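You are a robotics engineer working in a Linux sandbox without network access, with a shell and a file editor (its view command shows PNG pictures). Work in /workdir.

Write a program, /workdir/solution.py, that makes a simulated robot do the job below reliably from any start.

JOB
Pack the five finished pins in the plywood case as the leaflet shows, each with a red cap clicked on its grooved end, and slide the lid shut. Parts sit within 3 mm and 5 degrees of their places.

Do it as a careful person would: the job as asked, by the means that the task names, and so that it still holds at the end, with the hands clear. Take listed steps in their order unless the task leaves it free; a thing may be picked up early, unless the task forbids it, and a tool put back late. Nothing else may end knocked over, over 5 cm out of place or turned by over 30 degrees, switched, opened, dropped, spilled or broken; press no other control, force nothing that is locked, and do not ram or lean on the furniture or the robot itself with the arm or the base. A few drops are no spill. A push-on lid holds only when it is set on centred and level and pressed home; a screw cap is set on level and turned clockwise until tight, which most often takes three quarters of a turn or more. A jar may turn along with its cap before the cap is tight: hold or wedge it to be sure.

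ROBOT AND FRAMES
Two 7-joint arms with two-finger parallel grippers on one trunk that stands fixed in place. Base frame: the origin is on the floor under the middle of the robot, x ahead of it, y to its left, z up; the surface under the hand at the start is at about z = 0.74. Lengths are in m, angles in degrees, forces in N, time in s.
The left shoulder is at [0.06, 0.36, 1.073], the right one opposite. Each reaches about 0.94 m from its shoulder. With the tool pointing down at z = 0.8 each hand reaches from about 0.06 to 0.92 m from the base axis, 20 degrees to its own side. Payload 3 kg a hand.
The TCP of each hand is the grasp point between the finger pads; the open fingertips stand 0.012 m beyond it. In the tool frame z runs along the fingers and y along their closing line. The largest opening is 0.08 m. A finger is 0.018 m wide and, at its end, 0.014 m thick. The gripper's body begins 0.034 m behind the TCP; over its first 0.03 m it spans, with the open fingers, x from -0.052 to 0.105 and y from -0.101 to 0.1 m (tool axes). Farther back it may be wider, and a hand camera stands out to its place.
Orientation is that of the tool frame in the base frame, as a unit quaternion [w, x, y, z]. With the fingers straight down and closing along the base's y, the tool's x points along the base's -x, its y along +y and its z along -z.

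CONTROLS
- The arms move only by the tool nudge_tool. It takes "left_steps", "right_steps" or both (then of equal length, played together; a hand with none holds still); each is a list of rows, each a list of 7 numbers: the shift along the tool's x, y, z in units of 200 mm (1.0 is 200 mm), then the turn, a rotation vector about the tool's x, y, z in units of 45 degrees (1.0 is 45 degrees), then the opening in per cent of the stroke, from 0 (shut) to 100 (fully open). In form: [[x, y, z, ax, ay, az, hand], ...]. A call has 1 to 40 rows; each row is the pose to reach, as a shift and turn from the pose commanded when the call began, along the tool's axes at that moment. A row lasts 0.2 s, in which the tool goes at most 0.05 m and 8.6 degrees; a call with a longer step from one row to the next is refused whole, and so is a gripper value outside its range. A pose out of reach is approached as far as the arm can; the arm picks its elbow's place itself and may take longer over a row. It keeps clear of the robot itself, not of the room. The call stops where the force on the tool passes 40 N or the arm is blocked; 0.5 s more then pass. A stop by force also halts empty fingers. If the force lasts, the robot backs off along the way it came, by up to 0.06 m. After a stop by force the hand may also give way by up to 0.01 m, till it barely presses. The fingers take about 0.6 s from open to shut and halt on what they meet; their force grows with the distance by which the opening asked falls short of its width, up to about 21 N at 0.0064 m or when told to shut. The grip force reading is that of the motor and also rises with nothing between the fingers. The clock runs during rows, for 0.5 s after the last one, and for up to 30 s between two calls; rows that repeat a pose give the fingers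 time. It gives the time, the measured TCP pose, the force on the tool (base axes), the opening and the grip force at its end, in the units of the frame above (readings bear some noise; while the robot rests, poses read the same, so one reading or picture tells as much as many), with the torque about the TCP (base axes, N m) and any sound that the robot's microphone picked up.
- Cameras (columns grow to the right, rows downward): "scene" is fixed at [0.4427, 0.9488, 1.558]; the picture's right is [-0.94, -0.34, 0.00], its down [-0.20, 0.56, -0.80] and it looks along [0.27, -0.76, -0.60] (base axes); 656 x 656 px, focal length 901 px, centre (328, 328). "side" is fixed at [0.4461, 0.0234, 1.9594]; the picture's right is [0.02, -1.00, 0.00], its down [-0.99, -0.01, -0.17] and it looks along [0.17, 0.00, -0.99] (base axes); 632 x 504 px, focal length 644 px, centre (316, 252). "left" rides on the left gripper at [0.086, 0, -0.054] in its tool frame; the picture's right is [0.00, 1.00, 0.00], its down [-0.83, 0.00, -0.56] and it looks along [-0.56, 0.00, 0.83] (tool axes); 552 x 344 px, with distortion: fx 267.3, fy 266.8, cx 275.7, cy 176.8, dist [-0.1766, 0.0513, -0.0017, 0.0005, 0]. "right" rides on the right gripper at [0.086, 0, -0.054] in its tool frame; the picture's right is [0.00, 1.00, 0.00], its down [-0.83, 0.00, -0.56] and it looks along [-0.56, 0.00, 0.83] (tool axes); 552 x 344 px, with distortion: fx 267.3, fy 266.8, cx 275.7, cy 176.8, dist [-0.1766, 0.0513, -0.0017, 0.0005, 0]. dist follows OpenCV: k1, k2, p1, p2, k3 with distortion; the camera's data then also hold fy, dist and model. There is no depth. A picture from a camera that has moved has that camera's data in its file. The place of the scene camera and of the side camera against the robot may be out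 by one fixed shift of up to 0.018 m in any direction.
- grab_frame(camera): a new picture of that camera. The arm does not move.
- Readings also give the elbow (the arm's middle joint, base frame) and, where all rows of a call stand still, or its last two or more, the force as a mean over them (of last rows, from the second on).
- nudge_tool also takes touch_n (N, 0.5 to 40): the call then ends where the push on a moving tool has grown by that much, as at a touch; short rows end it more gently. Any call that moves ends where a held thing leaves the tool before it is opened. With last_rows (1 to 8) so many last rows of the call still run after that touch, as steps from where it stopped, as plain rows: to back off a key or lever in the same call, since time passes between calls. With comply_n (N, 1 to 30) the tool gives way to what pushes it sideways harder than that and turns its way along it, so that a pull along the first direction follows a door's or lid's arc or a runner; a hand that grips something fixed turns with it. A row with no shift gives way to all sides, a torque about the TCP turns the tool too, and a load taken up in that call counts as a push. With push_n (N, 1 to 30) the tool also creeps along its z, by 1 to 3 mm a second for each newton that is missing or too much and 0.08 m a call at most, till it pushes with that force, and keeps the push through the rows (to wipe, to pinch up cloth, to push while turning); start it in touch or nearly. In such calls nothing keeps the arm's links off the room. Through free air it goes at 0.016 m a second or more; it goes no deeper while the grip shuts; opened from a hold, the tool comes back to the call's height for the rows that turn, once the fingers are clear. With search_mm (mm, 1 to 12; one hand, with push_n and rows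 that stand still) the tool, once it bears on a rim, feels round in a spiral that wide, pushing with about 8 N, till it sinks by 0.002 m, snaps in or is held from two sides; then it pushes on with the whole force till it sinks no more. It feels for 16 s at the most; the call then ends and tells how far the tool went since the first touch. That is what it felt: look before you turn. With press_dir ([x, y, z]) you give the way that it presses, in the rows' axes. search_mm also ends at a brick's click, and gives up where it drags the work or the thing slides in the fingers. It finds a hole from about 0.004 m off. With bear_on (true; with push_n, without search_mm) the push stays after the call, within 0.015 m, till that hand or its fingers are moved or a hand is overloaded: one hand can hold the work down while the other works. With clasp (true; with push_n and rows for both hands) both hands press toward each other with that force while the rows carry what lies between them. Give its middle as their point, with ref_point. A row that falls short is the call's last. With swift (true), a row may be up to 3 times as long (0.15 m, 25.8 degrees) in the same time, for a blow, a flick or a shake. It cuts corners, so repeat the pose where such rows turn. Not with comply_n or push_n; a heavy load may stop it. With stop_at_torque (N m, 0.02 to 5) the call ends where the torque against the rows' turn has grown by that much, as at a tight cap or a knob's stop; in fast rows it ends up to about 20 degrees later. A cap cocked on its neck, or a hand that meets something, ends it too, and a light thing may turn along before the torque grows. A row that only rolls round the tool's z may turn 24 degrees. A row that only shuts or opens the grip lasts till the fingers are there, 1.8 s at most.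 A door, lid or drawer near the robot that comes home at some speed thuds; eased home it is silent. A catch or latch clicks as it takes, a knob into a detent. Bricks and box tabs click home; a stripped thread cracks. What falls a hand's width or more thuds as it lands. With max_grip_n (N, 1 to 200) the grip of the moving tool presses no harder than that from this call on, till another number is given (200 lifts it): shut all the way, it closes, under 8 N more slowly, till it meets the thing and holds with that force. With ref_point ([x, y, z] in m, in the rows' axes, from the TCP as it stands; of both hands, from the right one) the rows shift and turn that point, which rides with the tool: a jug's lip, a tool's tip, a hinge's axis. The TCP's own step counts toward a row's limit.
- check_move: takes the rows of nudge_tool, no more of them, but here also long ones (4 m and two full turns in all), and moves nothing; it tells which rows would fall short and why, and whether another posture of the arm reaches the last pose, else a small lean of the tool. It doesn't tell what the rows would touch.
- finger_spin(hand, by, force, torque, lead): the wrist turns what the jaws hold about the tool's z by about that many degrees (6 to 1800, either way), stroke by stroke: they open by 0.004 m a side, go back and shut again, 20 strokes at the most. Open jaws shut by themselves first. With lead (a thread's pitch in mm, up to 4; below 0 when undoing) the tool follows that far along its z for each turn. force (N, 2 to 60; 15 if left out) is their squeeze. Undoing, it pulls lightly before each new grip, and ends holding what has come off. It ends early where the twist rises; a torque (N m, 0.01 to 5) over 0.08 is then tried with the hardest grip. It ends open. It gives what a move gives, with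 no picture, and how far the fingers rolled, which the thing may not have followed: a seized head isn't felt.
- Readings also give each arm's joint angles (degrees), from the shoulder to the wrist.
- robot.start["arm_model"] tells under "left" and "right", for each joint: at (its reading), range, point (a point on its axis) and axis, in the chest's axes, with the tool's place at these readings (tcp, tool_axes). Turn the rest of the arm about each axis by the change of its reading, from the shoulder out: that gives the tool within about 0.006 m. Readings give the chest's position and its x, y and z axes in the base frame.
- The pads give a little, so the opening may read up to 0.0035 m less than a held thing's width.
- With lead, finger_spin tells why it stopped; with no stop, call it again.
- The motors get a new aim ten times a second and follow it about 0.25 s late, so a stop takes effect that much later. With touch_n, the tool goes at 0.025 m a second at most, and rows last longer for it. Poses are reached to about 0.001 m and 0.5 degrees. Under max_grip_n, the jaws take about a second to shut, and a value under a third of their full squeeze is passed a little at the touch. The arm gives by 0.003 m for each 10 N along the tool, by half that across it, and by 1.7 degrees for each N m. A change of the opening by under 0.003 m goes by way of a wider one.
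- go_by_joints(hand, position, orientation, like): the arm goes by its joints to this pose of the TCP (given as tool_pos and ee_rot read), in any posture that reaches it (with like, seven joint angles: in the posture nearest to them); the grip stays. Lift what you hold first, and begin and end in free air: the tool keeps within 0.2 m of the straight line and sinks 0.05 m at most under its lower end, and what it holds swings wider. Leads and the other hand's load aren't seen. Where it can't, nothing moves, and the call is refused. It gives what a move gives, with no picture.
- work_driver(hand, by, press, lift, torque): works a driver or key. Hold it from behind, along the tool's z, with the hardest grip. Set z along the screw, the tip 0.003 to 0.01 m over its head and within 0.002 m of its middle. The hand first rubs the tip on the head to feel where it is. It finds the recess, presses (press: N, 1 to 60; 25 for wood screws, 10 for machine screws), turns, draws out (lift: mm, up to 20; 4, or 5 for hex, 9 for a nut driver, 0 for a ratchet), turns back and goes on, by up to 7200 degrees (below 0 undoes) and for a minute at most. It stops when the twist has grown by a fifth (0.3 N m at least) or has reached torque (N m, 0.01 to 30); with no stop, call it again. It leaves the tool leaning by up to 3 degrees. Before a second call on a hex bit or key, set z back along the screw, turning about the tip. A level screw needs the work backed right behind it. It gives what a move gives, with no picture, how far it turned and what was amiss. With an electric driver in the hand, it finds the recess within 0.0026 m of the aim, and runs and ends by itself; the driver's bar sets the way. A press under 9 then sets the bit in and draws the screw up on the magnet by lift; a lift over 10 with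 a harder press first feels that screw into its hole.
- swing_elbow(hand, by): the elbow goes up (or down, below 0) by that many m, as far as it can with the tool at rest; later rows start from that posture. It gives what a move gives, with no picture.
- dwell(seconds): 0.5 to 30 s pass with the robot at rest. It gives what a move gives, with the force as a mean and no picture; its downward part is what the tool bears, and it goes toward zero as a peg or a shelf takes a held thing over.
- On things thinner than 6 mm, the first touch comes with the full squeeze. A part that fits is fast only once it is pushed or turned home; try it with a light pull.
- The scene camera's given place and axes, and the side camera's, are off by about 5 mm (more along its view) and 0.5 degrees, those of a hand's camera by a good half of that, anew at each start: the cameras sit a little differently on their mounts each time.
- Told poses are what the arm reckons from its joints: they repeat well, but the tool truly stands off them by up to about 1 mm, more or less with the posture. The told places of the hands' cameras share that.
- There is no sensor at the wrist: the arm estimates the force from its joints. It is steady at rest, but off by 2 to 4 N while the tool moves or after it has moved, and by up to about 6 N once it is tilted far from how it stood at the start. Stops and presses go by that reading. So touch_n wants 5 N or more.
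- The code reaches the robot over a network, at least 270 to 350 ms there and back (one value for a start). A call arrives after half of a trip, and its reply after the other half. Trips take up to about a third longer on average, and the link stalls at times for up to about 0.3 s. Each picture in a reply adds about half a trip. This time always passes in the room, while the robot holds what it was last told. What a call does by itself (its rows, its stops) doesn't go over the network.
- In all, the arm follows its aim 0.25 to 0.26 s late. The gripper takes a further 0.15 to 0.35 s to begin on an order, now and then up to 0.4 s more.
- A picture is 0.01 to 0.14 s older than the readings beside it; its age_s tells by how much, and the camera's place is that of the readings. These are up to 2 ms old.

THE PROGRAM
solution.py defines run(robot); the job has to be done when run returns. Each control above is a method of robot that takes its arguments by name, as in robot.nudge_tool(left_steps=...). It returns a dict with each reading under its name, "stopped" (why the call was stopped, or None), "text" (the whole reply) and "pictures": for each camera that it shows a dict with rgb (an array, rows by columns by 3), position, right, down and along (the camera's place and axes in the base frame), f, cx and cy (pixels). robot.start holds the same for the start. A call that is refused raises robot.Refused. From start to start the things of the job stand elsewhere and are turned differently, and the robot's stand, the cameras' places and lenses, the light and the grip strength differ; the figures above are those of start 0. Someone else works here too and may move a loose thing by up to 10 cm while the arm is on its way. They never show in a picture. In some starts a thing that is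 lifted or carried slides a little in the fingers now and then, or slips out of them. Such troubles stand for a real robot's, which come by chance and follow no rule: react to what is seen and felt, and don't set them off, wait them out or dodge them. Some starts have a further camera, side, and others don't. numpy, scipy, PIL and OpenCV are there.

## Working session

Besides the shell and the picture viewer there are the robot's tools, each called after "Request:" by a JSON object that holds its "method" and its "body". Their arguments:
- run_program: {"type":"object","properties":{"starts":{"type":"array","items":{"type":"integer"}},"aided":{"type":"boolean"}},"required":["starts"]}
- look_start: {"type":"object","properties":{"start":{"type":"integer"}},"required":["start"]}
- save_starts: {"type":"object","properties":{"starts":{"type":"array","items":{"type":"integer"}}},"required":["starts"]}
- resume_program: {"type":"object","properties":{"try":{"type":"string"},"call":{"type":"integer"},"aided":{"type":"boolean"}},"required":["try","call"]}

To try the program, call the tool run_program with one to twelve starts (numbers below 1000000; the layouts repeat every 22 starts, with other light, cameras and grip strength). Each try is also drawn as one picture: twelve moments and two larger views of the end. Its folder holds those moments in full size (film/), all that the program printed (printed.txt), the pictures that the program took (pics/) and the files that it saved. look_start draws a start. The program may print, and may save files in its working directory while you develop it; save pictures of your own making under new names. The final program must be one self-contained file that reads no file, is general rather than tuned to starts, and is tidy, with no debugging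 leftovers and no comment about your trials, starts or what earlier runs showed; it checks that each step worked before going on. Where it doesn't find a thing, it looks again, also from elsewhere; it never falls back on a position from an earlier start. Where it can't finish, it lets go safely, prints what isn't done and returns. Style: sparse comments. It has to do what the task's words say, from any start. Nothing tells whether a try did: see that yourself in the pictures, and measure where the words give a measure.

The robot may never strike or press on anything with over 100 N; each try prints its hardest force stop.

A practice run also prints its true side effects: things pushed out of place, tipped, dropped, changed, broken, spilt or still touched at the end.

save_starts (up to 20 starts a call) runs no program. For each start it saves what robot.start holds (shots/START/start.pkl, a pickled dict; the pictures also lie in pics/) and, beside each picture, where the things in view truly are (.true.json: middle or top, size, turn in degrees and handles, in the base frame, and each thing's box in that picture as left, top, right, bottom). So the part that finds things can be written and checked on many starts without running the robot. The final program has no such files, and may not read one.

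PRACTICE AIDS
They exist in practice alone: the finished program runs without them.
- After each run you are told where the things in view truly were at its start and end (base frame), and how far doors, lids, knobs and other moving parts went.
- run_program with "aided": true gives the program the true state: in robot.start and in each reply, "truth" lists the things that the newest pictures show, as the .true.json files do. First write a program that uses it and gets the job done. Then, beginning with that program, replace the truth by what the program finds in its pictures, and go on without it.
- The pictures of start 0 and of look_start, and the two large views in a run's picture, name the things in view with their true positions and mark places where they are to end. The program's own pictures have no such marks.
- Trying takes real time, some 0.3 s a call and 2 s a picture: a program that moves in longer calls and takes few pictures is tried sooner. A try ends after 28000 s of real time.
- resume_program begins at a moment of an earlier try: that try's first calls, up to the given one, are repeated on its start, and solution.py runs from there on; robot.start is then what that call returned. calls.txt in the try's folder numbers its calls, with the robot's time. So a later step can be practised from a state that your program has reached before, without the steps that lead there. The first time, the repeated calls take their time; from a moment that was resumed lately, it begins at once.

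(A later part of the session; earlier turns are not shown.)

```bash
cd /workdir && cat dev/x_resume.py tools/snap.py tools/build.sh; ./py tools/snap.py 054_start281 | tail -40
```

```text
RESUME = b'\x80\x04\x95\xfb\n\x00\x00\x00\x00\x00\x00}\x94(\x8c\x05loose\x94]\x94(\x8c\x05block\x94\x8c\x16numpy._core.multiarray\x94\x8c\x0c_reconstruct\x94\x93\x94\x8c\x05numpy\x94\x8c\x07ndarray\x94\x93\x94K\x00\x85\x94C\x01b\x94\x87\x94R\x94(K\x01K\x04K\x04\x86\x94h\x07\x8c\x05dtype\x94\x93\x94\x8c\x02f8\x94\x89\x88\x87\x94R\x94(K\x03\x8c\x01<\x94NNNJ\xff\xff\xff\xffJ\xff\xff\xff\xffK\x00t\x94b\x89C\x80\xf8\x06\xfd\xb4F\xfe\xef?\xe4\x03N\xb6\x80\x01\x95\xbfu\xfb<\xfb\x82\xab\xd4\xbd\x96\xb5\x83i\xd1\xe8\x87@\xe5\x03N\xb6\x80\x01\x95?\xf8\x06\xfd\xb4F\xfe\xef?\xca\xbaF\xa0\xc5\xc6\xa3=\xbdD\xd3"<\xdeq@\xda\xe1\xb0\x8fj\x9d\xd4=\xbd\xe6\xc8\x83\x16*\xa7\xbd\xfe\xff\xff\xff\xff\xff\xef?\xb0\x18\xff\xff\xff\x1f\x87@\x00\x00\x00\x00\x00\x00\x00\x00\x00\x00\x00\x00\x00\x00\x00\x00\x00\x00\x00\x00\x00\x00\x00\x00\x00\x00\x00\x00\x00\x00\xf0?\x94t\x94bG?\xeb\x11h\xf6\xc3\x05\xac\x87\x94\x8c\nblack comb\x94h\x06h\tK\x00\x85\x94h\x0b\x87\x94R\x94(K\x01K\x04K\x04\x86\x94h\x13\x89C\x80Z\xe7z\xe9N\xd1\xee?\xed\x81\xb5F\x90<\xd1?\x0f\xc9\x9b?m\x1e\xa3=\x0c\x88\xa7I-\x15\x8d@\xeb\x81\xb5F\x90<\xd1\xbfZ\xe7z\xe9N\xd1\xee?\xe2\x00\xd1\xf8\xa8\xdf\x8d\xbdU\x96\x07:\xaa\x07l@7W\x02\xc5\x7fl\xa4\xbdc\xb7\xcd\x90\xc4Xp=\x00\x00\x00\x00\x00\x00\xf0?0\xdc\xff\xff\xff\x1f\x87@\x00\x00\x00\x00\x00\x00\x00\x00\x00\x00\x00\x00\x00\x00\x00\x00\x00\x00\x00\x00\x00\x00\x00\x00\x00\x00\x00\x00\x00\x00\xf0?\x94t\x94bG?\xef\x18\xe9\xeb!\xa1\xb3\x87\x94h\x19h\x06h\tK\x00\x85\x94h\x0b\x87\x94R\x94(K\x01K\x04K\x04\x86\x94h\x13\x89C\x80=y\x97\x06\x87\xff\xef?\xd0]u\xcbQ\xff\x85?TK\xec#\r\x07\xa7=N\xb6\xa1\xc8XI\x8a@\xd0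]u\xcbQ\xff\x85\xbf<y\x97\x06\x87\xff\xef?\x94\xf4\x0e\xb8,\xe0\xcd\xbd\xdc\xc9 w\xbcSj@\t\x85\xa9\xd7MO\xa8\xbd<\xc4\xe0j\xe7\xcf\xcd=\xfe\xff\xff\xff\xff\xff\xef?[\xda\xff\xff\xff\x1f\x87@\x00\x00\x00\x00\x00\x00\x00\x00\x00\x00\x00\x00\x00\x00\x00\x00\x00\x00\x00\x00\x00\x00\x00\x00\x00\x00\x00\x00\x00\x00\xf0?\x94t\x94bG?\xee\xf2\t\xa49\xad\x9a\x87\x94\x8c\x03cap\x94h\x06h\tK\x00\x85\x94h\x0b\x87\x94R\x94(K\x01K\x04K\x04\x86\x94h\x13\x89C\x80\x00\x00\x00\x00\x00\x00\xf0?\xf3\x8c<\x93{\\\x89\xbcf?\xfb@\xac:l=\xdcv\xfe\x7fQ\xf5\x82@\xb6H\xb6\x8b{\\\x89<\x00\x00\x00\x00\x00\x00\xf0?=\xa6&\xe9%\x0fq=\x05U\xc4\xdc\xc9\x1b]@f?\xfb@\xac:l\xbd;\xa6&\xe9%\x0fq\xbd\x00\x00\x00\x00\x00\x00\xf0?\x11\xf6\xff\xff\xff\x1f\x87@\x00\x00\x00\x00\x00\x00\x00\x00\x00\x00\x00\x00\x00\x00\x00\x00\x00\x00\x00\x00\x00\x00\x00\x00\x00\x00\x00\x00\x00\x00\xf0?\x94t\x94bG?\xef\xf1vbxN\x0b\x87\x94h(h\x06h\tK\x00\x85\x94h\x0b\x87\x94R\x94(K\x01K\x04K\x04\x86\x94h\x13\x89C\x80\x00\x00\x00\x00\x00\x00\xf0?"\xe5\xe4UO@\x81\xbc~\xc58R|\x9ay=\xe1D\xc3\xad;\xd4\x83@\xb10\x122O@\x81<\x00\x00\x00\x00\x00\x00\xf0?\x96\x06U\x84\xeab\x86=\x96iNn\xe0\x06k@\x80\xc58R|\x9ay\xbd\x96\x06U\x84\xeab\x86\xbd\x00\x00\x00\x00\x00\x00\xf0?;\xf4\xff\xff\xff\x1f\x87@\x00\x00\x00\x00\x00\x00\x00\x00\x00\x00\x00\x00\x00\x00\x00\x00\x00\x00\x00\x00\x00\x00\x00\x00\x00\x00\x00\x00\x00\x00\xf0?\x94t\x94bG?\xef\xdf\xfe,L\xa2T\x87\x94h(h\x06h\tK\x00\x85\x94h\x0b\x87\x94R\x94(K\x01K\x04K\x04\x86\x94h\x13\x89C\x80\x00\x00\x00\x00\x00\x00\xf0?\xf4r\x06\x02\x99\xfbr\xbc\xaf+@\xdee\xc3\x8c=\xd5\xc9\xe2M\x1az\x85@b\xd0}\x95\x97\xfbr<\x00\x00\x00\x00\x00\x00\xf0?\x94?F\xe0\xdfX\x99=\xc2),_ghk@\xaf+@\xdee\xc3\x8c\xbd\x94?F\xe0\xdfX\x99\xbd\x00\x00\x00\x00\x00\x00\xf0?q\xe7\xff\xff\xff\x1f\x87@\x00\x00\x00\x00\x00\x00\x00\x00\x00\x00\x00\x00\x00\x00\x00\x00\x00\x00\x00\x00\x00\x00\x00\x00\x00\x00\x00\x00\x00\x00\xf0?\x94t\x94bG?\xef\xbeG\xf8~8@\x87\x94h(h\x06h\tK\x00\x85\x94h\x0b\x87\x94R\x94(K\x01K\x04K\x04\x86\x94h\x13\x89C\x80\x00\x00\x00\x00\x00\x00\xf0?h\x06\x03\xc3:@i<\xebJ\xa0ht\r\x8c=\x1d\xb3^$\x15\x92\x83@Y3\xd0\xf2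;@i\xbc\x00\x00\x00\x00\x00\x00\xf0?}\x00\xe0\xa3\xd1\xa8\x85==\xa9N\xa9 \xb4p@\xebJ\xa0ht\r\x8c\xbd|\x00\xe0\xa3\xd1\xa8\x85\xbd\x00\x00\x00\x00\x00\x00\xf0?}\xf7\xff\xff\xff\x1f\x87@\x00\x00\x00\x00\x00\x00\x00\x00\x00\x00\x00\x00\x00\x00\x00\x00\x00\x00\x00\x00\x00\x00\x00\x00\x00\x00\x00\x00\x00\x00\xf0?\x94t\x94bG?\xef\xb8D\xb4X69\x87\x94h(h\x06h\tK\x00\x85\x94h\x0b\x87\x94R\x94(K\x01K\x04K\x04\x86\x94h\x13\x89C\x80\x00\x00\x00\x00\x00\x00\xf0?\xad+\xb0\xd4Lb\x94\xbc\xc0OY1h\x90p=B\x89\xd0\x84,A\x82@*\x9e\x05\xdfLb\x94<\x00\x00\x00\x00\x00\x00\xf0?\xd8\xda\x9d\x8e\xb6\xf6\x83\xbd\xe2\x07\xba*\xb7Ot@\xc3OY1h\x90p\xbd\xd8\xda\x9d\x8e\xb6\xf6\x83=\x00\x00\x00\x00\x00\x00\xf0?\xd1\x02\x00\x00\x00 \x87@\x00\x00\x00\x00\x00\x00\x00\x00\x00\x00\x00\x00\x00\x00\x00\x00\x00\x00\x00\x00\x00\x00\x00\x00\x00\x00\x00\x00\x00\x00\xf0?\x94t\x94bG?\xef\xa4\xbe1\xb3\x93;\x87\x94\x8c\x04case\x94h\x06h\tK\x00\x85\x94h\x0b\x87\x94R\x94(K\x01K\x04K\x04\x86\x94h\x13\x89C\x80o>@\x17\xcc\x00\xee?H\x10(\xe0\x17A\xd6?\xac\x7f\xc3^N\x17\xee=:\xe7\xea\xa4\x81\x83\x87@J\x10(\xe0\x17A\xd6\xbfp>@\x17\xcc\x00\xee?\x14\x9f\xcd\xec\x05\x16\x1d\xbe\x81|\x13\xc4\x9e\x169\xc0o8;\xdb\xf4G\x0b\xbe7\xc3\xcaT\x8b\xf6\x19>\xfe\xff\xff\xff\xff\xff\xef?\xae`1F\xd1\x1f\x87@\x00\x00\x00\x00\x00\x00\x00\x00\x00\x00\x00\x00\x00\x00\x00\x00\x00\x00\x00\x00\x00\x00\x00\x00\x00\x00\x00\x00\x00\x00\xf0?\x94t\x94bG?\xec\xa6\xc8\x00{\xc6\x1a\x87\x94\x8c\x03lid\x94h\x06h\tK\x00\x85\x94h\x0b\x87\x94R\x94(K\x01K\x04K\x04\x86\x94h\x13\x89C\x80\x9d\x86\x1c\xb5\xe6\xda\xef?\xb3\xd7\x19y\xfeU\xb8?\xe1s\xa3\xc4\x98\xab\xf9\xbdi\r"g\xb6;\x85@\xb3\xd7\x19y\xfeU\xb8\xbf\x9d\x86\x1c\xb5\xe6\xda\xef?\xa9\x1d\xe0\x8e\xd0\xda\xe5=\xab\x92\x8c\xe8\x1e8t\xc0\x84r\xe8\x88\xc3\x97\xfa=\xd7\xd7\x84\xa6\x0e\xe0\xe0\xbd\xff\xff\xff\xff\xff\xff\xef?\x00\xfd\xfc\xff\xff\x1f\x87@\x00\x00\x00\x00\x00\x00\x00\x00\x00\x00\x00\x00\x00\x00\x00\x00\x00\x00\x00\x00\x00\x00\x00\x00\x00\x00\x00\x00\x00\x00\xf0?\x94t\x94bG?\xee\'v\x00\x97\x10\xbf\x87\x94\x8c\nbeech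 comb\x94h\x06h\tK\x00\x85\x94h\x0b\x87\x94R\x94(K\x01K\x04K\x04\x86\x94h\x13\x89C\x80kC~lw\xf8\xef?d\xfaz\x1d\xe6\xf3\xa5\xbf(uBNhT\xb4\xbd\xc8\x12\xdd\x9b\xddT\x89@e\xfaz\x1d\xe6\xf3\xa5?kC~lw\xf8\xef?\x9c\x1c\xc0\x1f\xc3\x11\xa7=\x88\xf0\xb5A\x88\xa5n\xc0\xbd\x0bd,\x03\xd1\xb3=\xae\x8a\xd7\xba\x9f\xca\xa8\xbd\xff\xff\xff\xff\xff\xff\xef?\xe8\xdf\xff\xff\xff\x1f\x87@\x00\x00\x00\x00\x00\x00\x00\x00\x00\x00\x00\x00\x00\x00\x00\x00\x00\x00\x00\x00\x00\x00\x00\x00\x00\x00\x00\x00\x00\x00\xf0?\x94t\x94bG?\xeb\xa9n#\xb9\xdc\xa8\x87\x94h\\h\x06h\tK\x00\x85\x94h\x0b\x87\x94R\x94(K\x01K\x04K\x04\x86\x94h\x13\x89C\x80\xcd|2\xccs\xfd\xef?Q\x89\x7f\xcdH\x89\x99\xbf:~[~sk\xab=\xf5&Y\x85?}\x8a@Q\x89\x7f\xcdH\x89\x99?\xcb|2\xccs\xfd\xef?A\xab\xf1\x04u\x19\xe3=\x88\xact\x1d\x08\x8dp\xc0|\x99\x85I\x17\x84\xb1\xbd\xa7\xa7\x04\xf5\xfe\x0c\xe3\xbd\xfe\xff\xff\xff\xff\xff\xef?R{\xff\xff\xff\x1f\x87@\x00\x00\x00\x00\x00\x00\x00\x00\x00\x00\x00\x00\x00\x00\x00\x00\x00\x00\x00\x00\x00\x00\x00\x00\x00\x00\x00\x00\x00\x00\xf0?\x94t\x94bG?\xea\xa9|\x98\xbf\xf3j\x87\x94e\x8c\x06packed\x94]\x94\x8c\x05drawn\x94K\x00\x8c\x06capped\x94\x89\x8c\x04home\x94N\x8c\x05leads\x94}\x94(hL]\x94h\x03]\x94hT]\x94h\\]\x94h\x19]\x94h(]\x94\x8c\ncapped pin\x94]\x94u\x8c\x04arms\x94]\x94((h\x06h\tK\x00\x85\x94h\x0b\x87\x94R\x94(K\x01K\x04K\x04\x86\x94h\x13\x89C\x80\x89\xca\xbe@\xf9\xff\xef?`D\xc2v\xc80U\xbf\x1c$\t\x96D\xe0a?Y\x84\xe5\x08M\xf0\xc5?\x97\x16\xd8\xa2\xdeEU?\x08\x95h\xaa\xf8\xff\xef?\x0e\xff\xff\xe1\xfa\xdfb\xbfd\xeb\x06!d\xea\x01@T\x8f\xbc\x9b\x00\xdaa\xbfo3\xac\x01\xe8\xe5b?\x94\xf6\xbap\xf5\xff\xef?\xa6\xda\x88\xae;\xbe\xf2\xbf\x00\x00\x00\x00\x00\x00\x00\x00\x00\x00\x00\x00\x00\x00\x00\x00\x00\x00\x00\x00\x00\x00\x00\x00\x00\x00\x00\x00\x00\x00\xf0?\x94t\x94bh\x06h\tK\x00\x85\x94h\x0b\x87\x94R\x94(K\x01K\x03\x85\x94h\x10\x8c\x02f4\x94\x89\x88\x87\x94R\x94(K\x03h\x14NNNJ\xff\xff\xff\xffJ\xff\xff\xff\xffK\x00t\x94b\x89C\x0c\x88{\x91@\xa8\xd8\x95@|\xb0\x8f@\x94t\x94bG@T\x00\x00\x00\x00\x00\x00Nt\x94(h\x06h\tK\x00\x85\x94h\x0b\x87\x94R\x94(K\x01K\x04K\x04\x86\x94h\x13\x89C\x80\xe5s\x92\xa2\xf0\xff\xef?\x8c\xce\xc2\xbb\x91nf\xbfQk|2\xa1\xe9e?[\xe0\x8a\x10\x0f(\xf1?\xfa\x9a\x1a\n\xffef?L\x04A\xb4\xf5\xff\xef?p\xaaj:[\x14Y?a\xab\xfd\x8cm\xa2\x00@\xc8E\x10yd\xf2e\xbfz\x99\xeeA\xa2\xf5X\xbf\x01_\\\n\xf6\xff\xef?L3\xd8\x0b\xdf\x17\x16\xc0\x00\x00\x00\x00\x00\x00\x00\x00\x00\x00\x00\x00\x00\x00\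x00\x00\x00\x00\x00\x00\x00\x00\x00\x00\x00\x00\x00\x00\x00\x00\xf0?\x94t\x94bh\x06h\tK\x00\x85\x94h\x0b\x87\x94R\x94(K\x01K\x03\x85\x94h\x88\x89C\x0c>U\x90@mA\x94@Th\x8d@\x94t\x94bG@T\x00\x00\x00\x00\x00\x00Nt\x94e\x8c\x01n\x94K\x14u.'
# snap.py RUN n -> dev/x_resume.py
import pickle,sys
S=pickle.load(open('/workdir/runs/%s/snap.pkl'%sys.argv[1],'rb'))
if len(sys.argv)<3: print([(n,len(s['packed'])) for n,s in S.items()])
else: open('/workdir/dev/x_resume.py','w').write('\nRESUME = %r\n'%pickle.dumps(S[int(sys.argv[2])]))
#!/bin/bash
# build.sh final | build.sh [extra dev files]
cd /workdir
if [ "$1" = final ]; then cat src/[a-z]_*.py > solution.py; else cat src/[a-z]_*.py "$@" dev/debug.py > solution.py; fi
python3 -m py_compile solution.py && wc -l solution.py
[(22, 0), (56, 1), (70, 2), (102, 3), (141, 4), (173, 5), (208, 6), (217, 6), (229, 6), (233, 6), (245, 5), (258, 6), (270, 6), (283, 5), (296, 6), (308, 6), (321, 5), (337, 6), (344, 6), (356, 6), (358, 6), (370, 6), (372, 6), (384, 6), (386, 6), (398, 6), (400, 6), (412, 6), (414, 6), (426, 6), (428, 6), (440, 6)]
```

```bash
cd /workdir && (timeout 500 ./py tools/plan_test.py > /tmp/plan_new2.txt 2>&1; diff /tmp/plan_new.txt /tmp/plan_new2.txt | head -60)
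```

```text
1c1
< 0 [792 -37  -6]->[670 -60  -6]  r9/l4/16 [-28 0 42 s695 i-12 d85] r10/l0/16 | l10 l10 l10 l10 l9 | l-2/l8/16 [0 0 36 s690 i-15 d68] l9/l4/16 lid 10 2s
---
> 0 [792 -37  -6]->[670 -60  -6]  r9/l4/16 [-28 0 42 s695 i-12 d85] r10/l0/16 | l10 l10 l10 l10 l9 | l-2/l8/16 [0 0 36 s690 i-15 d68] l9/l4/16 lid 10 1s
7,10c7,10
< 6 [798 -45   1]->[690 -40   0]  r10/l0/16 [0 0 42 s696 i-27 d75] r10/l0/16 | l10 l10 l9 l10 l9 | l2/l8/16 [28 0 42 s702 i-35 d68] l2/l8/16 lid 10 1s
< 7 [754   6   8]->[700   0   6]  r9/l4/16 [0 0 30 s690 i-10 d60] r10/l0/16 | l10 l10 l10 l9 l0 | l6/l4/16 [28 0 42 s694 i-21 d60] l2/l8/16 lid 10 2s
< 8 [780 -42   9]->[670 -60  12]  r10/l0/16 [0 0 36 s694 i-5 d75] r10/l0/16 | l10 l10 l10 l9 l9 | l2/l8/16 [0 0 36 s691 i-13 d45] l2/l8/16 lid 10 1s
< 9 [832   0  -1]->[700 -20   0] ['cap'] 4>134  r10/l0/16 r9/l4/16 | l10 l10 l10 l10 l10 | l9/l4/16 [0 0 36 s688 i-7 d70] l10/l0/16 lid 10 1s
---
> 6 [798 -45   1]->[690 -40   0]  r10/l0/16 [0 0 42 s696 i-27 d75] r10/l0/16 | l10 l10 l9 l10 l9 | l2/l8/16 [28 0 42 s702 i-35 d68] l2/l8/16 lid 10 2s
> 7 [754   6   8]->[700   0   6]  r9/l4/16 [0 0 30 s690 i-10 d60] r10/l0/16 | l10 l10 l10 l9 l0 | l6/l4/16 [28 0 42 s694 i-21 d60] l2/l8/16 lid 10 3s
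> 8 [780 -42   9]->[670 -60  12]  r10/l0/16 [0 0 36 s694 i-5 d75] r10/l0/16 | l10 l10 l10 l9 l9 | l2/l8/16 [0 0 36 s691 i-13 d45] l2/l8/16 lid 10 2s
> 9 [832   0  -1]->[700 -20   0] ['cap'] 4>134  r10/l0/16 r9/l4/16 | l10 l10 l10 l10 l10 | l9/l4/16 [0 0 36 s688 i-7 d70] l10/l0/16 lid 10 2s
14c14
< 13 [787 -19 -31]->[680 -50   0]  r10/l0/16 [0 0 30 s681 i-2 d55] r10/l0/16 | l10 l10 l10 l9 l4 | l10/l0/16 [0 0 30 s665 i-1 d35] l10/l0/16 lid 10 1s
---
> 13 [787 -19 -31]->[680 -50   0]  r10/l0/16 [0 0 30 s681 i-2 d55] r10/l0/16 | l10 l10 l10 l9 l4 | l10/l0/16 [0 0 30 s665 i-1 d35] l10/l0/16 lid 10 2s
21c21
< 20 [753 -26 -20]->[690 -30   0]  r3/l0/16 [0 0 30 s651 i-7 d45] r8/l0/16 | l10 l10 l10 l10 l10 | l-17/l4/48 [0 36 42 s710 i-32 d32] [0 0 42 s692 i8 d50] l2/l8/16 lid 10 2s
---
> 20 [753 -26 -20]->[690 -30   0]  r3/l0/16 [0 0 30 s651 i-7 d45] r8/l0/16 | l10 l10 l10 l10 l10 | l-17/l4/48 [0 36 42 s710 i-32 d32] [0 0 42 s692 i8 d50] l2/l8/16 lid 10 3s
```

```bash
cd /workdir && grep -v '^$' runs/054_start281/printed.txt | head -30; sed -n '215,232p' runs/054_start281/calls.txt | cut -c1-150; ./py tools/snap.py 054_start281 217 && tools/build.sh dev/x_resume.py; cat dev/debug.py
```

```text
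[214] Setback: the cap left the fingers.
[341] Setback: the left arm did not get there (stopped in row 15 (left hand): the force on the tool passed its limit at 40 N (the readings are from after the stop); the commanded pose is now the measured one).
[356] Setback: no cap can be grasped where it is.
[370] Setback: no cap can be grasped where it is.
[384] Setback: no cap can be grasped where it is.
[398] Setback: no cap can be grasped where it is.
[412] Setback: no cap can be grasped where it is.
[426] Setback: no cap can be grasped where it is.
[440] Setback: no cap can be grasped where it is.
[440] Not done, as there were too many setbacks. Still to go in: 1 x capped pin, 2 x black comb, 1 x lid.
215 466.4 s nudge_tool
216 470.1 s nudge_tool
217 470.4 s grab_frame
218 474.6 s nudge_tool
219 474.9 s grab_frame
220 478.6 s nudge_tool
221 478.9 s grab_frame
222 486.9 s nudge_tool
223 487.2 s grab_frame
224 491.3 s nudge_tool
225 491.6 s grab_frame
226 496.0 s nudge_tool
227 496.3 s grab_frame
228 505.1 s nudge_tool
229 507.9 s nudge_tool
230 512.4 s nudge_tool
231 514.2 s nudge_tool
232 519.0 s nudge_tool
2096 solution.py


import pickle as _pk, sys as _sys, time as _time
np.set_printoptions(precision=1, suppress=True, linewidth=220)
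_LOG = []; _OUT = open('trace.txt', 'w'); _N = [0]; _SNAP = {}; _JOB = [None]
def _where(depth=2):
    f = _sys._getframe(depth); names = []
    while f and len(names) < 3:
        n = f.f_code.co_name
        if not n.startswith(('_', '<')) and n not in ('move', 'play', 'go_by_joints', 'read', 'work', 'pack_next', 'look_from', 'refit'): names.append(n)
        f = f.f_back
    return '<'.join(names)
def note(*a):
    print(*a, file=_OUT); _OUT.flush()
def _show(p): return np.r_[p[:3, 3] - [0, 0, TABLE], untwist(p)[3:]]
_read, _look, _fit = Arm.read, Arm.look, fit
def _r(self, reply):
    _N[0] += 1
    try: _read(self, reply)
    finally:
        y, l = self.yaw_and_lean(self.tool)
        note('%3d %5.1f' % (_N[0] - 2, reply['time_s']), self.side[0], _where(), self.tool[:3, 3] - [0, 0, TABLE], 'yaw %.1f' % y, l[:2], 'w %.1f' % self.opening,
             'F', np.array(reply[self.side + '_contact_force']), 'q', *self.joints.round().astype(int), self.heard, (self.stopped or '')[:130])
def _state(job):
    b = job.bench
    return dict(loose=[(t.kind, t.pose, t.score) for t in b.loose], packed=[SEATING.index(p) for p in b.packed], drawn=b.drawn, capped=b.capped, home=job.home, leaflet=b.leaflet[::11*0+1].astype(np.float32),
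                leads={k: list(v) for k, v in job.leads.items()}, arms=[(a.mount, a.table, a.jaws, a.load and (a.load.kind, a.load.grip, a.load.width, a.load.handy, a.load.pass_on)) for a in (job.left, job.right)])
def _l(self):
    before = self.tool; shot = _look(self); _N[0] += 1
    shot.number = _N[0] - 2
    _LOG.append(dict(n=shot.number, side=self.side, opening=self.opening, mount=self.mount, table=self.table, truth=_TRUTH[0], where=_where(), fits=[],
                     state=_JOB[0] and _state(_JOB[0])))
    shot.entry = _LOG[-1]
    note('%3d LOOK' % shot.number, self.side[0], _where(), 'drift', untwist(inv(before) @ self.tool)[:3])
    return shot
_TRUTH = [None]
def _p(self):
    r = self.robot.grab_frame(camera=self.side); _TRUTH[0] = r.get('truth'); return r['pictures'][self.side]
Arm.picture = _p
_NAMES = {'case': ('case', 29), 'lid': ('lid', 12), 'beech comb': ('beech', 10), 'black comb': ('black', 8.5), 'cap': ('cap', 9), 'pin': ('pin', 75), 'capped pin': ('pin', 75)}
def _true(t):
    if not _TRUTH[0] or t.kind not in _NAMES: return ''
    name, h = _NAMES[t.kind]; c = apply(t.pose, (0, 0, h))
    T = [o for o in _TRUTH[0] if name in o['name']]
    if not T: return ''
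    o = min(T, key=lambda o: np.linalg.norm(1000 * np.array(o['centre']) - c))
    return 'ERR %s tilt %s/%.0f' % (c - 1000 * np.array(o['centre']), o['tilt'], np.degrees(np.arccos(t.pose[2, 2].clip(-1, 1)))) + ('' if 'pin' in t.kind or t.kind == 'cap' else ' yaw %.1f' % (heading(t.pose) - o['yaw'] - 90))
def _tell(shots, t, guess, ab=np.eye(4)):
    for shot in shots:
        if hasattr(shot, 'entry'): shot.entry['fits'].append((t.kind, t.pose, t.score))
    note('      fit', _where(3), t.kind, _show(t.pose), 'd', untwist(inv(guess @ ab) @ t.pose @ ab), '%.2f' % t.score, _true(t))
    return t
def fit(shots, kind, guess, give, spans=None, about=ORIGIN, others=()):
    t = _fit(shots, kind, guess, give, spans, about, others)
    f = _sys._getframe(1)
    if {f.f_code.co_name, f.f_back.f_code.co_name} & {'fit_held', 'refit', 'find_stray'}: return t
    return _tell(shots, t, guess, about)
_fit_held, _refit, _find_stray = fit_held, refit, find_stray
def fit_held(shot, kind, grip):
    t, s = _fit_held(shot, kind, grip)
    return _tell([shot], t, shot.tool @ grip, inv(grip) @ shift(z=4)), s
def refit(shot, thing, slack, others):
    return _tell([shot], _refit(shot, thing, slack, others), thing.pose, thing.shape.middle)
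def find_stray(shots, table, kind, place, known):
    t0 = _time.time(); t = _find_stray(shots, table, kind, place, known)
    shots[-1].entry['stray'] = (kind, place, [(k.kind, k.pose) for k in known])
    note('      STRAY', kind, np.array(place), 'found' if t else 'none', '%.0fs' % (_time.time() - t0))
    return t and _tell(shots, t, t.pose)
Arm.read, Arm.look = _r, _l
_init, _next, _draw_back = Job.__init__, Job.pack_next, Job.draw_back
def _i(self, robot):
    _init(self, robot); _JOB[0] = self
    s = globals().get('RESUME')
    if s:
        s = _pk.loads(s); b = self.bench; _N[0] += s['n']; b.leaflet = s.get('leaflet', b.leaflet)
        b.loose, b.packed, b.drawn, b.capped, self.home, self.leads = [Thing(*t) for t in s['loose']], [SEATING[k] for k in s['packed']], s['drawn'], s['capped'], s['home'], s['leads']
        for a, (mount, table, jaws, load) in zip((self.left, self.right), s['arms']):
            a.mount, a.table, a.jaws, a.load = mount, table, jaws, load and Load(*load[:3], *(load[3:] if len(load) > 4 else ()))
def _n(self):
    _SNAP[_N[0] - 2] = dict(_state(self), n=_N[0] - 2); note('      SNAP', _N[0] - 2, self.bench.todo()[0].kind, len(self.bench.packed))
    _next(self)
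Job.__init__, Job.pack_next = _i, _n
_tackle, _hunt = Handler.tackle, Scout.hunt
def _snap(self, why):
    _SNAP[_N[0] - 2] = dict(_state(self), n=_N[0] - 2); note('      SNAP', _N[0] - 2, why)
def _t(self, things):
    if not things[0].stands(): _snap(self, 'tackle ' + things[0].kind)
    return _tackle(self, things)
def _h(self, kind):
    _snap(self, 'hunt ' + kind); return _hunt(self, kind)
Handler.tackle, Scout.hunt = _t, _h
_print = print
def print(*a, **k):
    if 'file' not in k: _print('[%d]' % (_N[0] - 2), *a); _print('#####', *a, file=_OUT)
    else: _print(*a, **k)
_run = run
def run(robot):
    try: _run(robot)
    finally: _pk.dump(_LOG, open('log.pkl', 'wb')); _pk.dump(_SNAP, open('snap.pkl', 'wb'))
```

Request:
{"method": "resume_program", "body": {"try": "054_start281", "call": 217}}

```text
start 281: the program ran to its end; ended at 1127 s after 271 calls; force stops 0; side effects: none; picture: runs/055_start281/film.png
truly, at the start (base frame, m): plywood case middle [0.809, -0.049, 0.769], turned -89.0 degrees; beech comb middle [0.673, -0.127, 0.75], turned -108.0 degrees; black comb middle [0.818, 0.266, 0.748], turned -83.0 degrees; beech comb middle [0.824, -0.255, 0.75], turned -119.0 degrees; black comb middle [0.87, 0.156, 0.748], turned -90.0 degrees; finished steel pin middle [0.745, 0.3, 0.823], turned -100.0 degrees; finished steel pin middle [0.737, 0.256, 0.823], turned -100.0 degrees; finished steel pin middle [0.729, 0.211, 0.823], turned -100.0 degrees; finished steel pin middle [0.72, 0.167, 0.823], turned -100.0 degrees; finished steel pin middle [0.712, 0.123, 0.823], turned -100.0 degrees; sliding plywood lid middle [0.642, -0.359, 0.752], turned -98.0 degrees; red end cap middle [0.644, 0.358, 0.749], turned -111.0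 degrees; red end cap middle [0.598, 0.236, 0.749], turned -95.0 degrees; red end cap middle [0.616, 0.293, 0.749], turned -87.0 degrees; red end cap middle [0.599, 0.071, 0.749], turned -76.0 degrees; red end cap middle [0.555, 0.095, 0.749], turned -68.0 degrees
truly, at the end (base frame, m): plywood case middle [0.809, -0.049, 0.769], turned -90.0 degrees; beech comb middle [0.847, -0.049, 0.756], turned -90.0 degrees; black comb middle [0.847, -0.049, 0.775], turned 90.0 degrees; beech comb middle [0.771, -0.05, 0.756], turned -90.0 degrees; black comb middle [0.771, -0.05, 0.775], turned -90.0 degrees; finished steel pin middle [0.807, 0.015, 0.766], turned -90.0 degrees; finished steel pin middle [0.809, -0.113, 0.766], turned -90.0 degrees; finished steel pin middle [0.807, -0.017, 0.766], turned -90.0 degrees; finished steel pin middle [0.808, -0.081, 0.766], turned -90.0 degrees; finished steel pin middle [0.808, -0.049, 0.766], turned -90.0 degrees; sliding plywood lid middle [0.805, -0.049, 0.798], turned -90.0 degrees; red end cap middle [0.877, -0.081, 0.766], turned -90.0 degrees; red end cap middle [0.878, -0.113, 0.766], turned -90.0 degrees; red end cap middle [0.876, -0.017, 0.766], turned -90.0 degrees; red end cap middle [0.877, -0.049, 0.766], turned -90.0 degrees; red end cap middle [0.876, 0.015, 0.766], turned -90.0 degrees
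[302] Setback: the cap is not where it was.
[379] Setback: the capped pin has shifted in the fingers.
[432] Setback: the black comb left the fingers.
```

```bash
cd /workdir; cat tools/tr.sh; W=170 tools/tr.sh runs/055_start281 217 330 | grep -v 'look_from\|LOOK' | cut -c1-170 | head -120
```

```text
#!/bin/bash
# tr.sh rundir [from] [to] : compact trace
awk -v a=${2:-0} -v b=${3:-99999} '$1 ~ /^[0-9]+$/ {n=$1} n>=a && n<=b' $1/trace.txt | sed 's/  */ /g; s/<run//g; s/stopped in row/STOP/; s/\[ /[/g; s/-0\. /0 /g; s/\. / /g' | cut -c1-${W:-175}
220 472.9 l travel<go<look_round [542 70.7 259.9] yaw 0.1 [0 0.1] w 79.5 F [0 -0.3 -2.6] q 23 7 8 121 -1 52 32 
222 477.4 l travel<go<look_round [584.6 126.5 260.1] yaw -75.0 [0.2 0 ] w 79.5 F [-2.3 -0.5 -0.4] q 14 9 10 118 -2 53 -50 
224 481.8 l travel<go<look_round [649 99.9 260.7] yaw -150.1 [0.5 -0.4] w 79.5 F [-1.3 0 -1.5] q 11 21 14 102 -6 58 -122 
 fit confirm<look_round<hunt block [728.8 212.4 0 0 0 -10.8] d [0.9 -0.7 0 0 0 -0.1] 0.93 
 fit confirm<look_round<hunt case [659.9 -73.8 0 0 0 5.6] d [-1.2 0 0 0 0 -0.1] 0.95 
 STRAY cap [599.1 71.2 770 ] found 1s
 fit hunt<account cap [654.7 30.4 7.4 -23.1 -85.3 -24.1] d [0 0 0 0 0 0.] 0.92 
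226 489.5 l travel<go<look_round [617.5 33.6 134.8] yaw -0.1 [-0.3 -0.1] w 79.5 F [-1.5 0.5 -1.2] q 32 31 -2 105 2 44 29 
228 493.9 l travel<go<look_round [634.5 79.6 210.7] yaw -74.8 [0 0.3] w 79.5 F [-1.3 0.3 -1.1] q 21 23 5 105 -2 52 -47 
230 498.6 l travel<go<look_round [679.1 53.1 164.3] yaw -150.1 [0.3 -0.3] w 79.5 F [-1.8 0.3 -1.1] q 13 37 16 92 -13 53 -116 
 fit confirm<look_round<hunt block [729.4 212.6 0 0 0 -10.8] d [0.5 0.3 0 0 0 0 ] 0.94 
 fit confirm<look_round<hunt case [660.2 -73.4 0 0 0 5.6] d [0.3 0.5 0 0 0 0 ] 0.91 
 fit claim<hunt<account cap [714.2 125.3 140.6 -0.1 0.4 -10.8] d [1.4 1.5 -9.4 -0.1 0.4 0 ] 0.37 
 STRAY cap [647 35 770.] found 1s
 fit hunt<account cap [655.1 30.1 7.6 -22.5 -84.5 -23.8] d [0 0 0 0 0 0.] 0.94 
 fit offset<sits<review capped pin [578.1 -16.5 27 -124.9 -5.8 -124.3] d [0.1 -0.1 -0.6 -0.3 -0.3 0 ] 0.77 
 fit offset<sits<review capped pin [591.8 -144.2 26.6 -124.6 -6.4 -124 ] d [-0.3 -0.6 0.5 0.3 -0.3 0 ] 0.71 
 fit offset<sits<review capped pin [580.9 -48.4 26.9 -124.7 -5.8 -124.3] d [0.2 -0.2 -1 -0.3 -0.2 0 ] 0.68 
 fit offset<sits<review capped pin [588.3 -112.5 26.4 -124.5 -6.1 -124.3] d [-0.1 -0.1 0.2 0 -0.1 0 ] 0.71 
 SNAP 231 capped pin 6
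 SNAP 231 tackle cap
232 507.5 l travel<park<go [499.5 480.8 308.6] yaw 0.1 [0 -0.1] w 79.5 F [-0.9 0.8 -1.6] q -13 -14 -3 138 -1 56 -15 
233 511.7 r travel<go<grasp [578 -81.7 97.9] yaw 95.3 [0 -0.] w 32.1 F [-0.5 1.6 -0.8] q 21 27 7 119 -6 34 -63 
 fit confirm<grasp<slide_case case [661.1 -74.9 0 0 0 5.7] d [0.8 -1.6 0 0 0 0.1] 0.95 
235 514.2 r grasp<slide_case<make_room [578 -83.4 76 ] yaw 95.8 [0 -0.] w 32.1 F [0.4 0.3 -0.3] q 21 30 7 119 -7 32 -63 
236 516.2 r grasp<slide_case<make_room [578 -83.3 47.8] yaw 95.8 [0 -0.] w 32.1 F [-0.1 -0.2 -1.4] q 21 34 6 118 -7 29 -63 
237 517.7 r set_jaws<close_on<grasp [577.7 -82.9 47.8] yaw 95.8 [0 -0.] w 8.7 F [-0.4 1.3 -0.5] q 21 34 6 118 -7 29 -62 
238 521.3 r slide_case<make_room<tackle [616.9 -161.4 47.6] yaw 95.7 [0.2 0 ] w 8.7 F [1.3 1.3 -1.3] q 15 34 5 117 -5 29 -72 
239 523.5 r set_jaws<let_go<slide_case [617 -161.4 47.6] yaw 95.3 [0.1 0.1] w 28.8 F [-1 0.8 -1.1] q 15 34 5 117 -5 29 -72 
240 525.3 r let_go<slide_case<make_room [616.7 -161.6 88.5] yaw 95.3 [0.2 0 ] w 28.8 F [0.2 -0.3 -2.3] q 14 29 6 118 -5 33 -72 
241 526.9 r slide_case<make_room<tackle [670.1 -156.1 129.8] yaw 95.7 [0.2 0 ] w 28.8 F [-0.1 0.7 -2 ] q 13 31 6 106 -4 43 -74 
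 fit confirm<slide_case<make_room case [699.2 -153.4 0 0 0 5.4] d [-1 0 0 0 0 -0.2] 0.94 
 SNAP 242 hunt cap
243 533.1 r travel<park<go [500.2 -479.1 311 ] yaw -0.2 [-0.3 0 ] w 28.8 F [-0.3 0.8 -1 ] q -6 -14 -8 138 -3 57 -13 
244 536.7 l travel<go<look_round [589.5 33.9 260.7] yaw 0.1 [0.1 -0.2] w 79.5 F [-1.1 0.8 -1.1] q 12 18 21 107 -8 56 37 
246 541.1 l travel<go<look_round [632.5 89.9 260 ] yaw -75.1 [0 0.2] w 79.5 F [-1.6 0.5 -1.8] q 0 21 28 104 -11 58 -43 
248 545.0 l travel<go<look_round [696.6 62.8 259.9] yaw -149.9 [0.1 0 ] w 79.5 F [-1 0.1 -1.7] q -3 36 36 84 -23 67 -113 
 fit confirm<look_round<hunt block [729 213.1 0 0 0 -10.6] d [-0.5 0.4 0 0 0 0.2] 0.94 
 fit confirm<look_round<hunt case [698.5 -151.7 0 0 0 5.5] d [-0.5 1.8 0 0 0 0.1] 0.90 
 STRAY cap [647.3 34.6 770 ] found 1s
 fit hunt<account<fetch cap [655.3 30.7 7 -19.7 -84.1 -21.2] d [0 0 0 0 0 0.] 0.98 
250 552.7 l travel<go<look_round [617.4 35.2 134.9] yaw -0.2 [-0.1 -0.1] w 79.5 F [-0.6 0.7 -0.5] q 19 31 12 105 -9 44 36 
252 557.0 l travel<go<look_round [635.9 79.3 209.9] yaw -74.9 [0 -0.] w 79.5 F [-0.1 -0.6 -0.1] q 5 25 23 105 -12 52 -41 
254 561.8 l travel<go<look_round [678.5 52.7 165.5] yaw -150.2 [0.1 0 ] w 79.5 F [-0.1 0.1 -0.4] q -1 41 34 92 -26 56 -109 
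 fit confirm<look_round<hunt block [729.3 212.8 0 0 0 -10.8] d [0.3 -0.3 0 0 0 -0.2] 0.94 
 fit confirm<look_round<hunt case [698.6 -152.1 0 0 0 5.5] d [0.1 -0.4 0 0 0 0 ] 0.89 
 fit claim<hunt<account cap [713.8 125.9 140.5 -0.3 0.6 -10.8] d [1 1.8 -9.5 -0.3 0.5 0 ] 0.39 
 STRAY cap [647.3 34.7 770 ] found 1s
 fit hunt<account<fetch cap [655.4 30.8 8 -19.5 -85.9 -20.3] d [0 0 0 0 0 0.] 0.99 
 fit offset<sits<review capped pin [630.3 -221.2 25.9 -124.7 -6.1 -124.2] d [-0.9 -1.8 0.9 0.1 -0.2 0 ] 0.72 
 fit offset<sits<review capped pin [619.8 -127.5 26.2 -124.3 -5.8 -124.8] d [-0.1 0.2 -0.6 -0.2 0.2 0 ] 0.77 
 fit offset<sits<review capped pin [626.9 -190.9 26.2 -124.5 -5.7 -124.7] d [-0.2 0.1 0.3 -0.2 0.1 0 ] 0.73 
 SNAP 255 tackle cap
256 570.1 l travel<go<grasp [661 45.9 216.7] yaw 4.4 [-8.8 6.2] w 28.2 F [-0.6 0.2 -0.9] q 14 31 14 93 4 59 28 
257 573.9 l travel<go<grasp [654.5 43.3 64.7] yaw 64.8 [-12.6 8.5] w 28.2 F [-1.1 -0.6 -0.8] q 20 44 6 94 16 46 78 
 fit confirm<grasp<take cap [655 30.8 8 -19.9 -85.9 -20.8] d [0 -0.1 0.3 -0.6 0 0 ] 0.99 
259 575.9 l grasp<take<tackle [650.6 38.7 43.6] yaw 64.2 [-12.4 8.9] w 28.2 F [0 0.8 -0.8] q 21 46 6 94 16 44 78 
260 577.9 l grasp<take<tackle [647 33.3 18.1] yaw 64.2 [-12.4 8.8] w 28.2 F [-0.5 -1.3 -0.5] q 20 49 7 93 14 42 78 
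261 579.3 l set_jaws<close_on<grasp [647 33.2 18.1] yaw 64.3 [-12.4 8.8] w 17.4 F [-1 0.4 -0.3] q 20 49 7 93 14 42 78 
262 581.0 l lift<take<tackle [647 33.1 57.6] yaw 64.3 [-12.4 8.8] w 17.4 F [-0.3 0.8 -1.2] q 20 45 7 94 14 45 79 
263 586.8 l travel<go<put_down [601 59.9 36.3] yaw 0.3 [0.1 -0.1] w 17.4 F [-0.4 0.5 -1 ] q 21 39 8 110 -10 32 36 
264 589.0 l put_down<fetch<cap_pin [600.4 59.5 17.6] yaw -0.2 [0.1 -0.1] w 17.4 F [-0.6 1.1 0 ] q 22 41 7 109 -10 30 36 STOP 6 (left hand): the force on the tool changed 
265 590.5 l set_jaws<let_go<put_down [601.1 60.3 17.6] yaw -0.2 [0.1 -0.1] w 27.3 F [-0.5 -0.2 -0.4] q 21 41 7 109 -10 30 35 
266 592.3 l let_go<put_down<fetch [600.4 60.5 57.4] yaw -0.2 [0.1 -0.1] w 27.3 F [0.7 -0.1 -1.7] q 21 36 8 111 -9 33 35 
 SNAP 266 hunt cap
267 595.1 l travel<go<look_round [548.8 60.1 259.7] yaw -0.1 [0 -0.] w 79.8 F [0.1 -0.7 -2.1] q 19 9 12 118 -2 53 33 
269 599.3 l travel<go<look_round [589.8 115.8 260.7] yaw -74.9 [0 0.3] w 79.8 F [0.5 -0.9 -2.3] q 10 11 15 116 -3 54 -48 
271 603.6 l travel<go<look_round [654.1 88.7 259.9] yaw -150.0 [0.2 -0.2] w 79.8 F [-0.4 1.3 -1 ] q 4 24 23 99 -11 59 -119 
 fit confirm<look_round<hunt block [728.7 212.6 0 0 0 -10.7] d [-0.5 -0.3 0 0 0 0 ] 0.94 
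 fit confirm<look_round<hunt case [698.4 -152.2 0 0 0 5.5] d [-0.3 -0.1 0 0 0 0 ] 0.90 
 STRAY cap [605 60 770.] found 1s
 fit hunt<account<fetch cap [606.9 51.6 8 -68.2 -68.1 -70.1] d [0 0 0 0 0 0.] 0.97 
273 611.4 l travel<go<look_round [577.9 60.2 134.6] yaw 0.1 [-0.1 -0.3] w 79.8 F [-0.2 -0.3 -1.5] q 25 24 5 117 -4 39 33 
275 616.3 l travel<go<look_round [597.4 95.3 165.6] yaw -75.0 [-0.1 -0.1] w 79.8 F [-0.2 0.3 -0.8] q 13 22 13 116 -7 43 -44 
277 620.9 l travel<go<look_round [638.9 78.8 164.8] yaw -150.1 [0.1 -0.1] w 79.8 F [-0.3 -0.1 -1.9] q 5 30 23 105 -15 48 -115 
 fit confirm<look_round<hunt block [729.2 212.5 0 0 0 -10.6] d [0.5 0 0 0 0 0.1] 0.96 
 fit confirm<look_round<hunt case [698.4 -152.2 0 0 0 5.5] d [0 0 0 0 0 -0.] 0.91 
 fit claim<hunt<account cap [712.9 126.1 147.3 -0.2 -0.3 -10.6] d [-0.1 2.1 -2.7 -0.2 -0.3 0 ] 0.49 
 STRAY cap [606.9 60.6 770 ] found 1s
 fit hunt<account<fetch cap [607.1 51.7 8.5 -66.2 -67.5 -69.8] d [0 0 0 0 0 0.] 0.98 
 fit offset<sits<review capped pin [626.4 -221.7 25.9 -124.5 -6.1 -124.3] d [-0.7 -1.8 -2.8 0.1 -0.1 0 ] 0.84 
 fit offset<sits<review capped pin [618.3 -128.1 26.6 -124.4 -6.1 -124.5] d [0.2 0.3 -1.9 0.1 0.1 0 ] 0.77 
 fit offset<sits<review capped pin [623.7 -189.5 26 -124.5 -6.1 -124.3] d [-0.6 -2.1 -2.3 0.1 -0.1 0 ] 0.67 
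 SNAP 278 tackle cap
279 627.3 l travel<go<grasp [607.3 57.6 66.8] yaw -88.8 [3.1 -0.1] w 38.1 F [0 -1 -1.2] q 17 37 12 108 -17 38 -48 
 fit confirm<grasp<take cap [607.6 51.5 8.5 -67.2 -66.9 -71 ] d [0 0.7 -0.2 -1.5 0 -0.1] 0.99 
281 629.3 l grasp<take<tackle [607.4 58.7 44.8] yaw -90.4 [3.2 0 ] w 38.1 F [-1.4 0.5 -1.6] q 19 39 10 107 -16 36 -50 
282 631.3 l grasp<take<tackle [607.9 59.2 16.8] yaw -90.4 [3.2 0 ] w 38.1 F [-0.7 0.4 -0.5] q 19 43 10 106 -17 34 -49 
283 632.9 l set_jaws<close_on<grasp [607.9 59.2 16.9] yaw -90.4 [3.2 0 ] w 15.9 F [0 -0.2 -1.3] q 19 43 10 106 -17 34 -49 
284 634.6 l lift<take<tackle [607.3 60 56.6] yaw -90.4 [3.2 0 ] w 15.9 F [0.1 0 -2.3] q 18 38 11 108 -16 37 -50 
285 639.9 l travel<go<put_down [584.8 56.5 37.2] yaw -149.7 [27.3 -46.6] w 15.9 F [1.4 -0.5 0 ] q 35 40 5 114 -91 52 -34 
286 641.9 l put_down<fetch<cap_pin [584.6 56.9 17 ] yaw -150.2 [27 -46.8] w 15.9 F [1.3 0 2.3] q 35 42 5 113 -93 52 -32 
287 643.3 l set_jaws<let_go<put_down [584.6 56.9 17 ] yaw -150.2 [27 -46.8] w 25.8 F [0.9 -0.2 1.6] q 35 42 5 113 -93 52 -32 
288 645.1 l let_go<put_down<fetch [556.5 40.2 39.9] yaw -150.2 [27 -46.8] w 25.8 F [1 -0.8 -1.6] q 37 38 7 116 -90 54 -32 
 SNAP 288 hunt cap
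289 652.6 l travel<go<look_round [532.4 61.9 260.9] yaw 0.1 [-0.2 0 ] w 80.1 F [0.5 -0.3 -2 ] q 25 6 7 121 -1 52 33 
291 656.9 l travel<go<look_round [575.7 114.9 259 ] yaw -75.0 [0 -0.3] w 80.1 F [-1.2 -0.5 -0.9] q 17 8 9 119 -2 52 -48 
293 661.1 l travel<go<look_round [639.6 88.7 259.7] yaw -150.0 [0 0.4] w 80.1 F [-1.6 -1 -0.9] q 10 21 16 102 -7 58 -121 
 fit confirm<look_round<hunt block [728.9 212.5 0 0 0 -10.7] d [-0.3 0 0 0 0 -0.1] 0.93 
 fit confirm<look_round<hunt case [698.2 -152 0 0 0 5.5] d [-0.2 0.2 0 0 0 0 ] 0.89 
 STRAY cap [590 60 770.] found 1s
 fit hunt<account<fetch cap [590.6 61.4 7.9 -109.9 -27.6 -112.9] d [0 0 0 0 0 0.] 0.98 
295 668.8 l travel<go<look_round [569.2 65.1 135.2] yaw 0.0 [0 -0.3] w 80.1 F [0.3 -1.4 -0.8] q 31 23 -1 119 0 38 30 
297 673.4 l travel<go<look_round [588.8 100.5 164 ] yaw -75.0 [0 0.3] w 80.1 F [-0.3 -0.2 -1.1] q 20 20 6 118 -3 42 -47 
299 678.3 l travel<go<look_round [630.9 84 165.5] yaw -149.9 [-0.1 -0.1] w 80.1 F [-0.3 -0.8 -1.9] q 13 27 14 108 -8 46 -119 
 fit confirm<look_round<hunt block [729.3 212.4 0 0 0 -10.7] d [0.4 -0.1 0 0 0 0 ] 0.97 
 fit confirm<look_round<hunt case [698.4 -152.4 0 0 0 5.5] d [0.2 -0.5 0 0 0 0 ] 0.91 
 fit claim<hunt<account cap [714.4 125.4 145.4 -0.2 1 -10.7] d [1.5 1.8 -4.6 -0.3 0.9 0 ] 0.76 
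 fit offset<sits<review capped pin [628.2 -221.8 25.8 -124.4 -6.2 -124.3] d [-0.7 -2 -1 0.2 0 0 ] 0.88 
 fit offset<sits<review capped pin [619 -128.3 26.6 -124.5 -6 -124.4] d [0 0.4 -1.2 0 0 0 ] 0.77 
 fit offset<sits<review capped pin [624.9 -189.4 25.8 -124.4 -6 -124.5] d [-0.6 -2.2 -1.2 0 0.1 0 ] 0.67 
 SNAP 300 tackle cap
301 685.0 l travel<go<grasp [715.4 125.3 212.4] yaw -14.9 [-0.1 0.7] w 37.5 F [-1.6 0.1 0.4] q 24 33 -6 89 4 59 2 
 fit confirm<grasp<take cap [708.7 128 145.4 -0.1 1 0 ] d [-5.7 2.6 -0.1 0 0 0 ] 0.43 
##### Setback: the cap is not where it was.
303 686.5 l set_jaws<let_go<draw_back [715.4 125.3 212.5] yaw -14.9 [-0.1 0.7] w 37.5 F [-0.9 -0.4 0 ] q 24 33 -6 89 4 59 2 
304 688.1 l let_go<draw_back [715.2 125.3 242.3] yaw -14.9 [-0.1 0.7] w 37.5 F [-1.1 -0.2 -2.1] q 24 31 -6 87 4 62 3 
 SNAP 304 hunt cap
305 690.2 l travel<go<look_round [657.6 125.3 260.3] yaw -0.3 [0.2 -0.2] w 80.1 F [0.2 0.4 -1 ] q 29 20 -8 102 3 58 19 
307 694.1 l travel<go<look_round [699.5 180.9 259.6] yaw -74.6 [0.1 0.2] w 80.1 F [-2.2 -1.1 -1.1] q 17 24 -1 96 0 60 -59 
```

```bash
cd /workdir && cat tools/see.py | head -40; K=1 C=3 ./py tools/see.py 055_start281 296 300
```

```text
from dev import *
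ims=[]; k=int(os.environ.get('K',2))
for a in sys.argv[1:]:
    if not a.isdigit(): E={e['n']:e for e in run_shots('/workdir/runs/'+a)}; name=a; continue
    n=int(a); e=E[min(E,key=lambda m:abs(m-n))]; s=shot_of(e)
    im=draw(s,[] if os.environ.get('RAW') else [Thing(*f) for f in e['fits']],k); cv2.putText(im,name+' '+str(e['n']),(5,20),0,0.6,(0,255,255),2); ims.append(im)
tile(ims,'/workdir/view/a.png',int(os.environ.get('C',2)))
```

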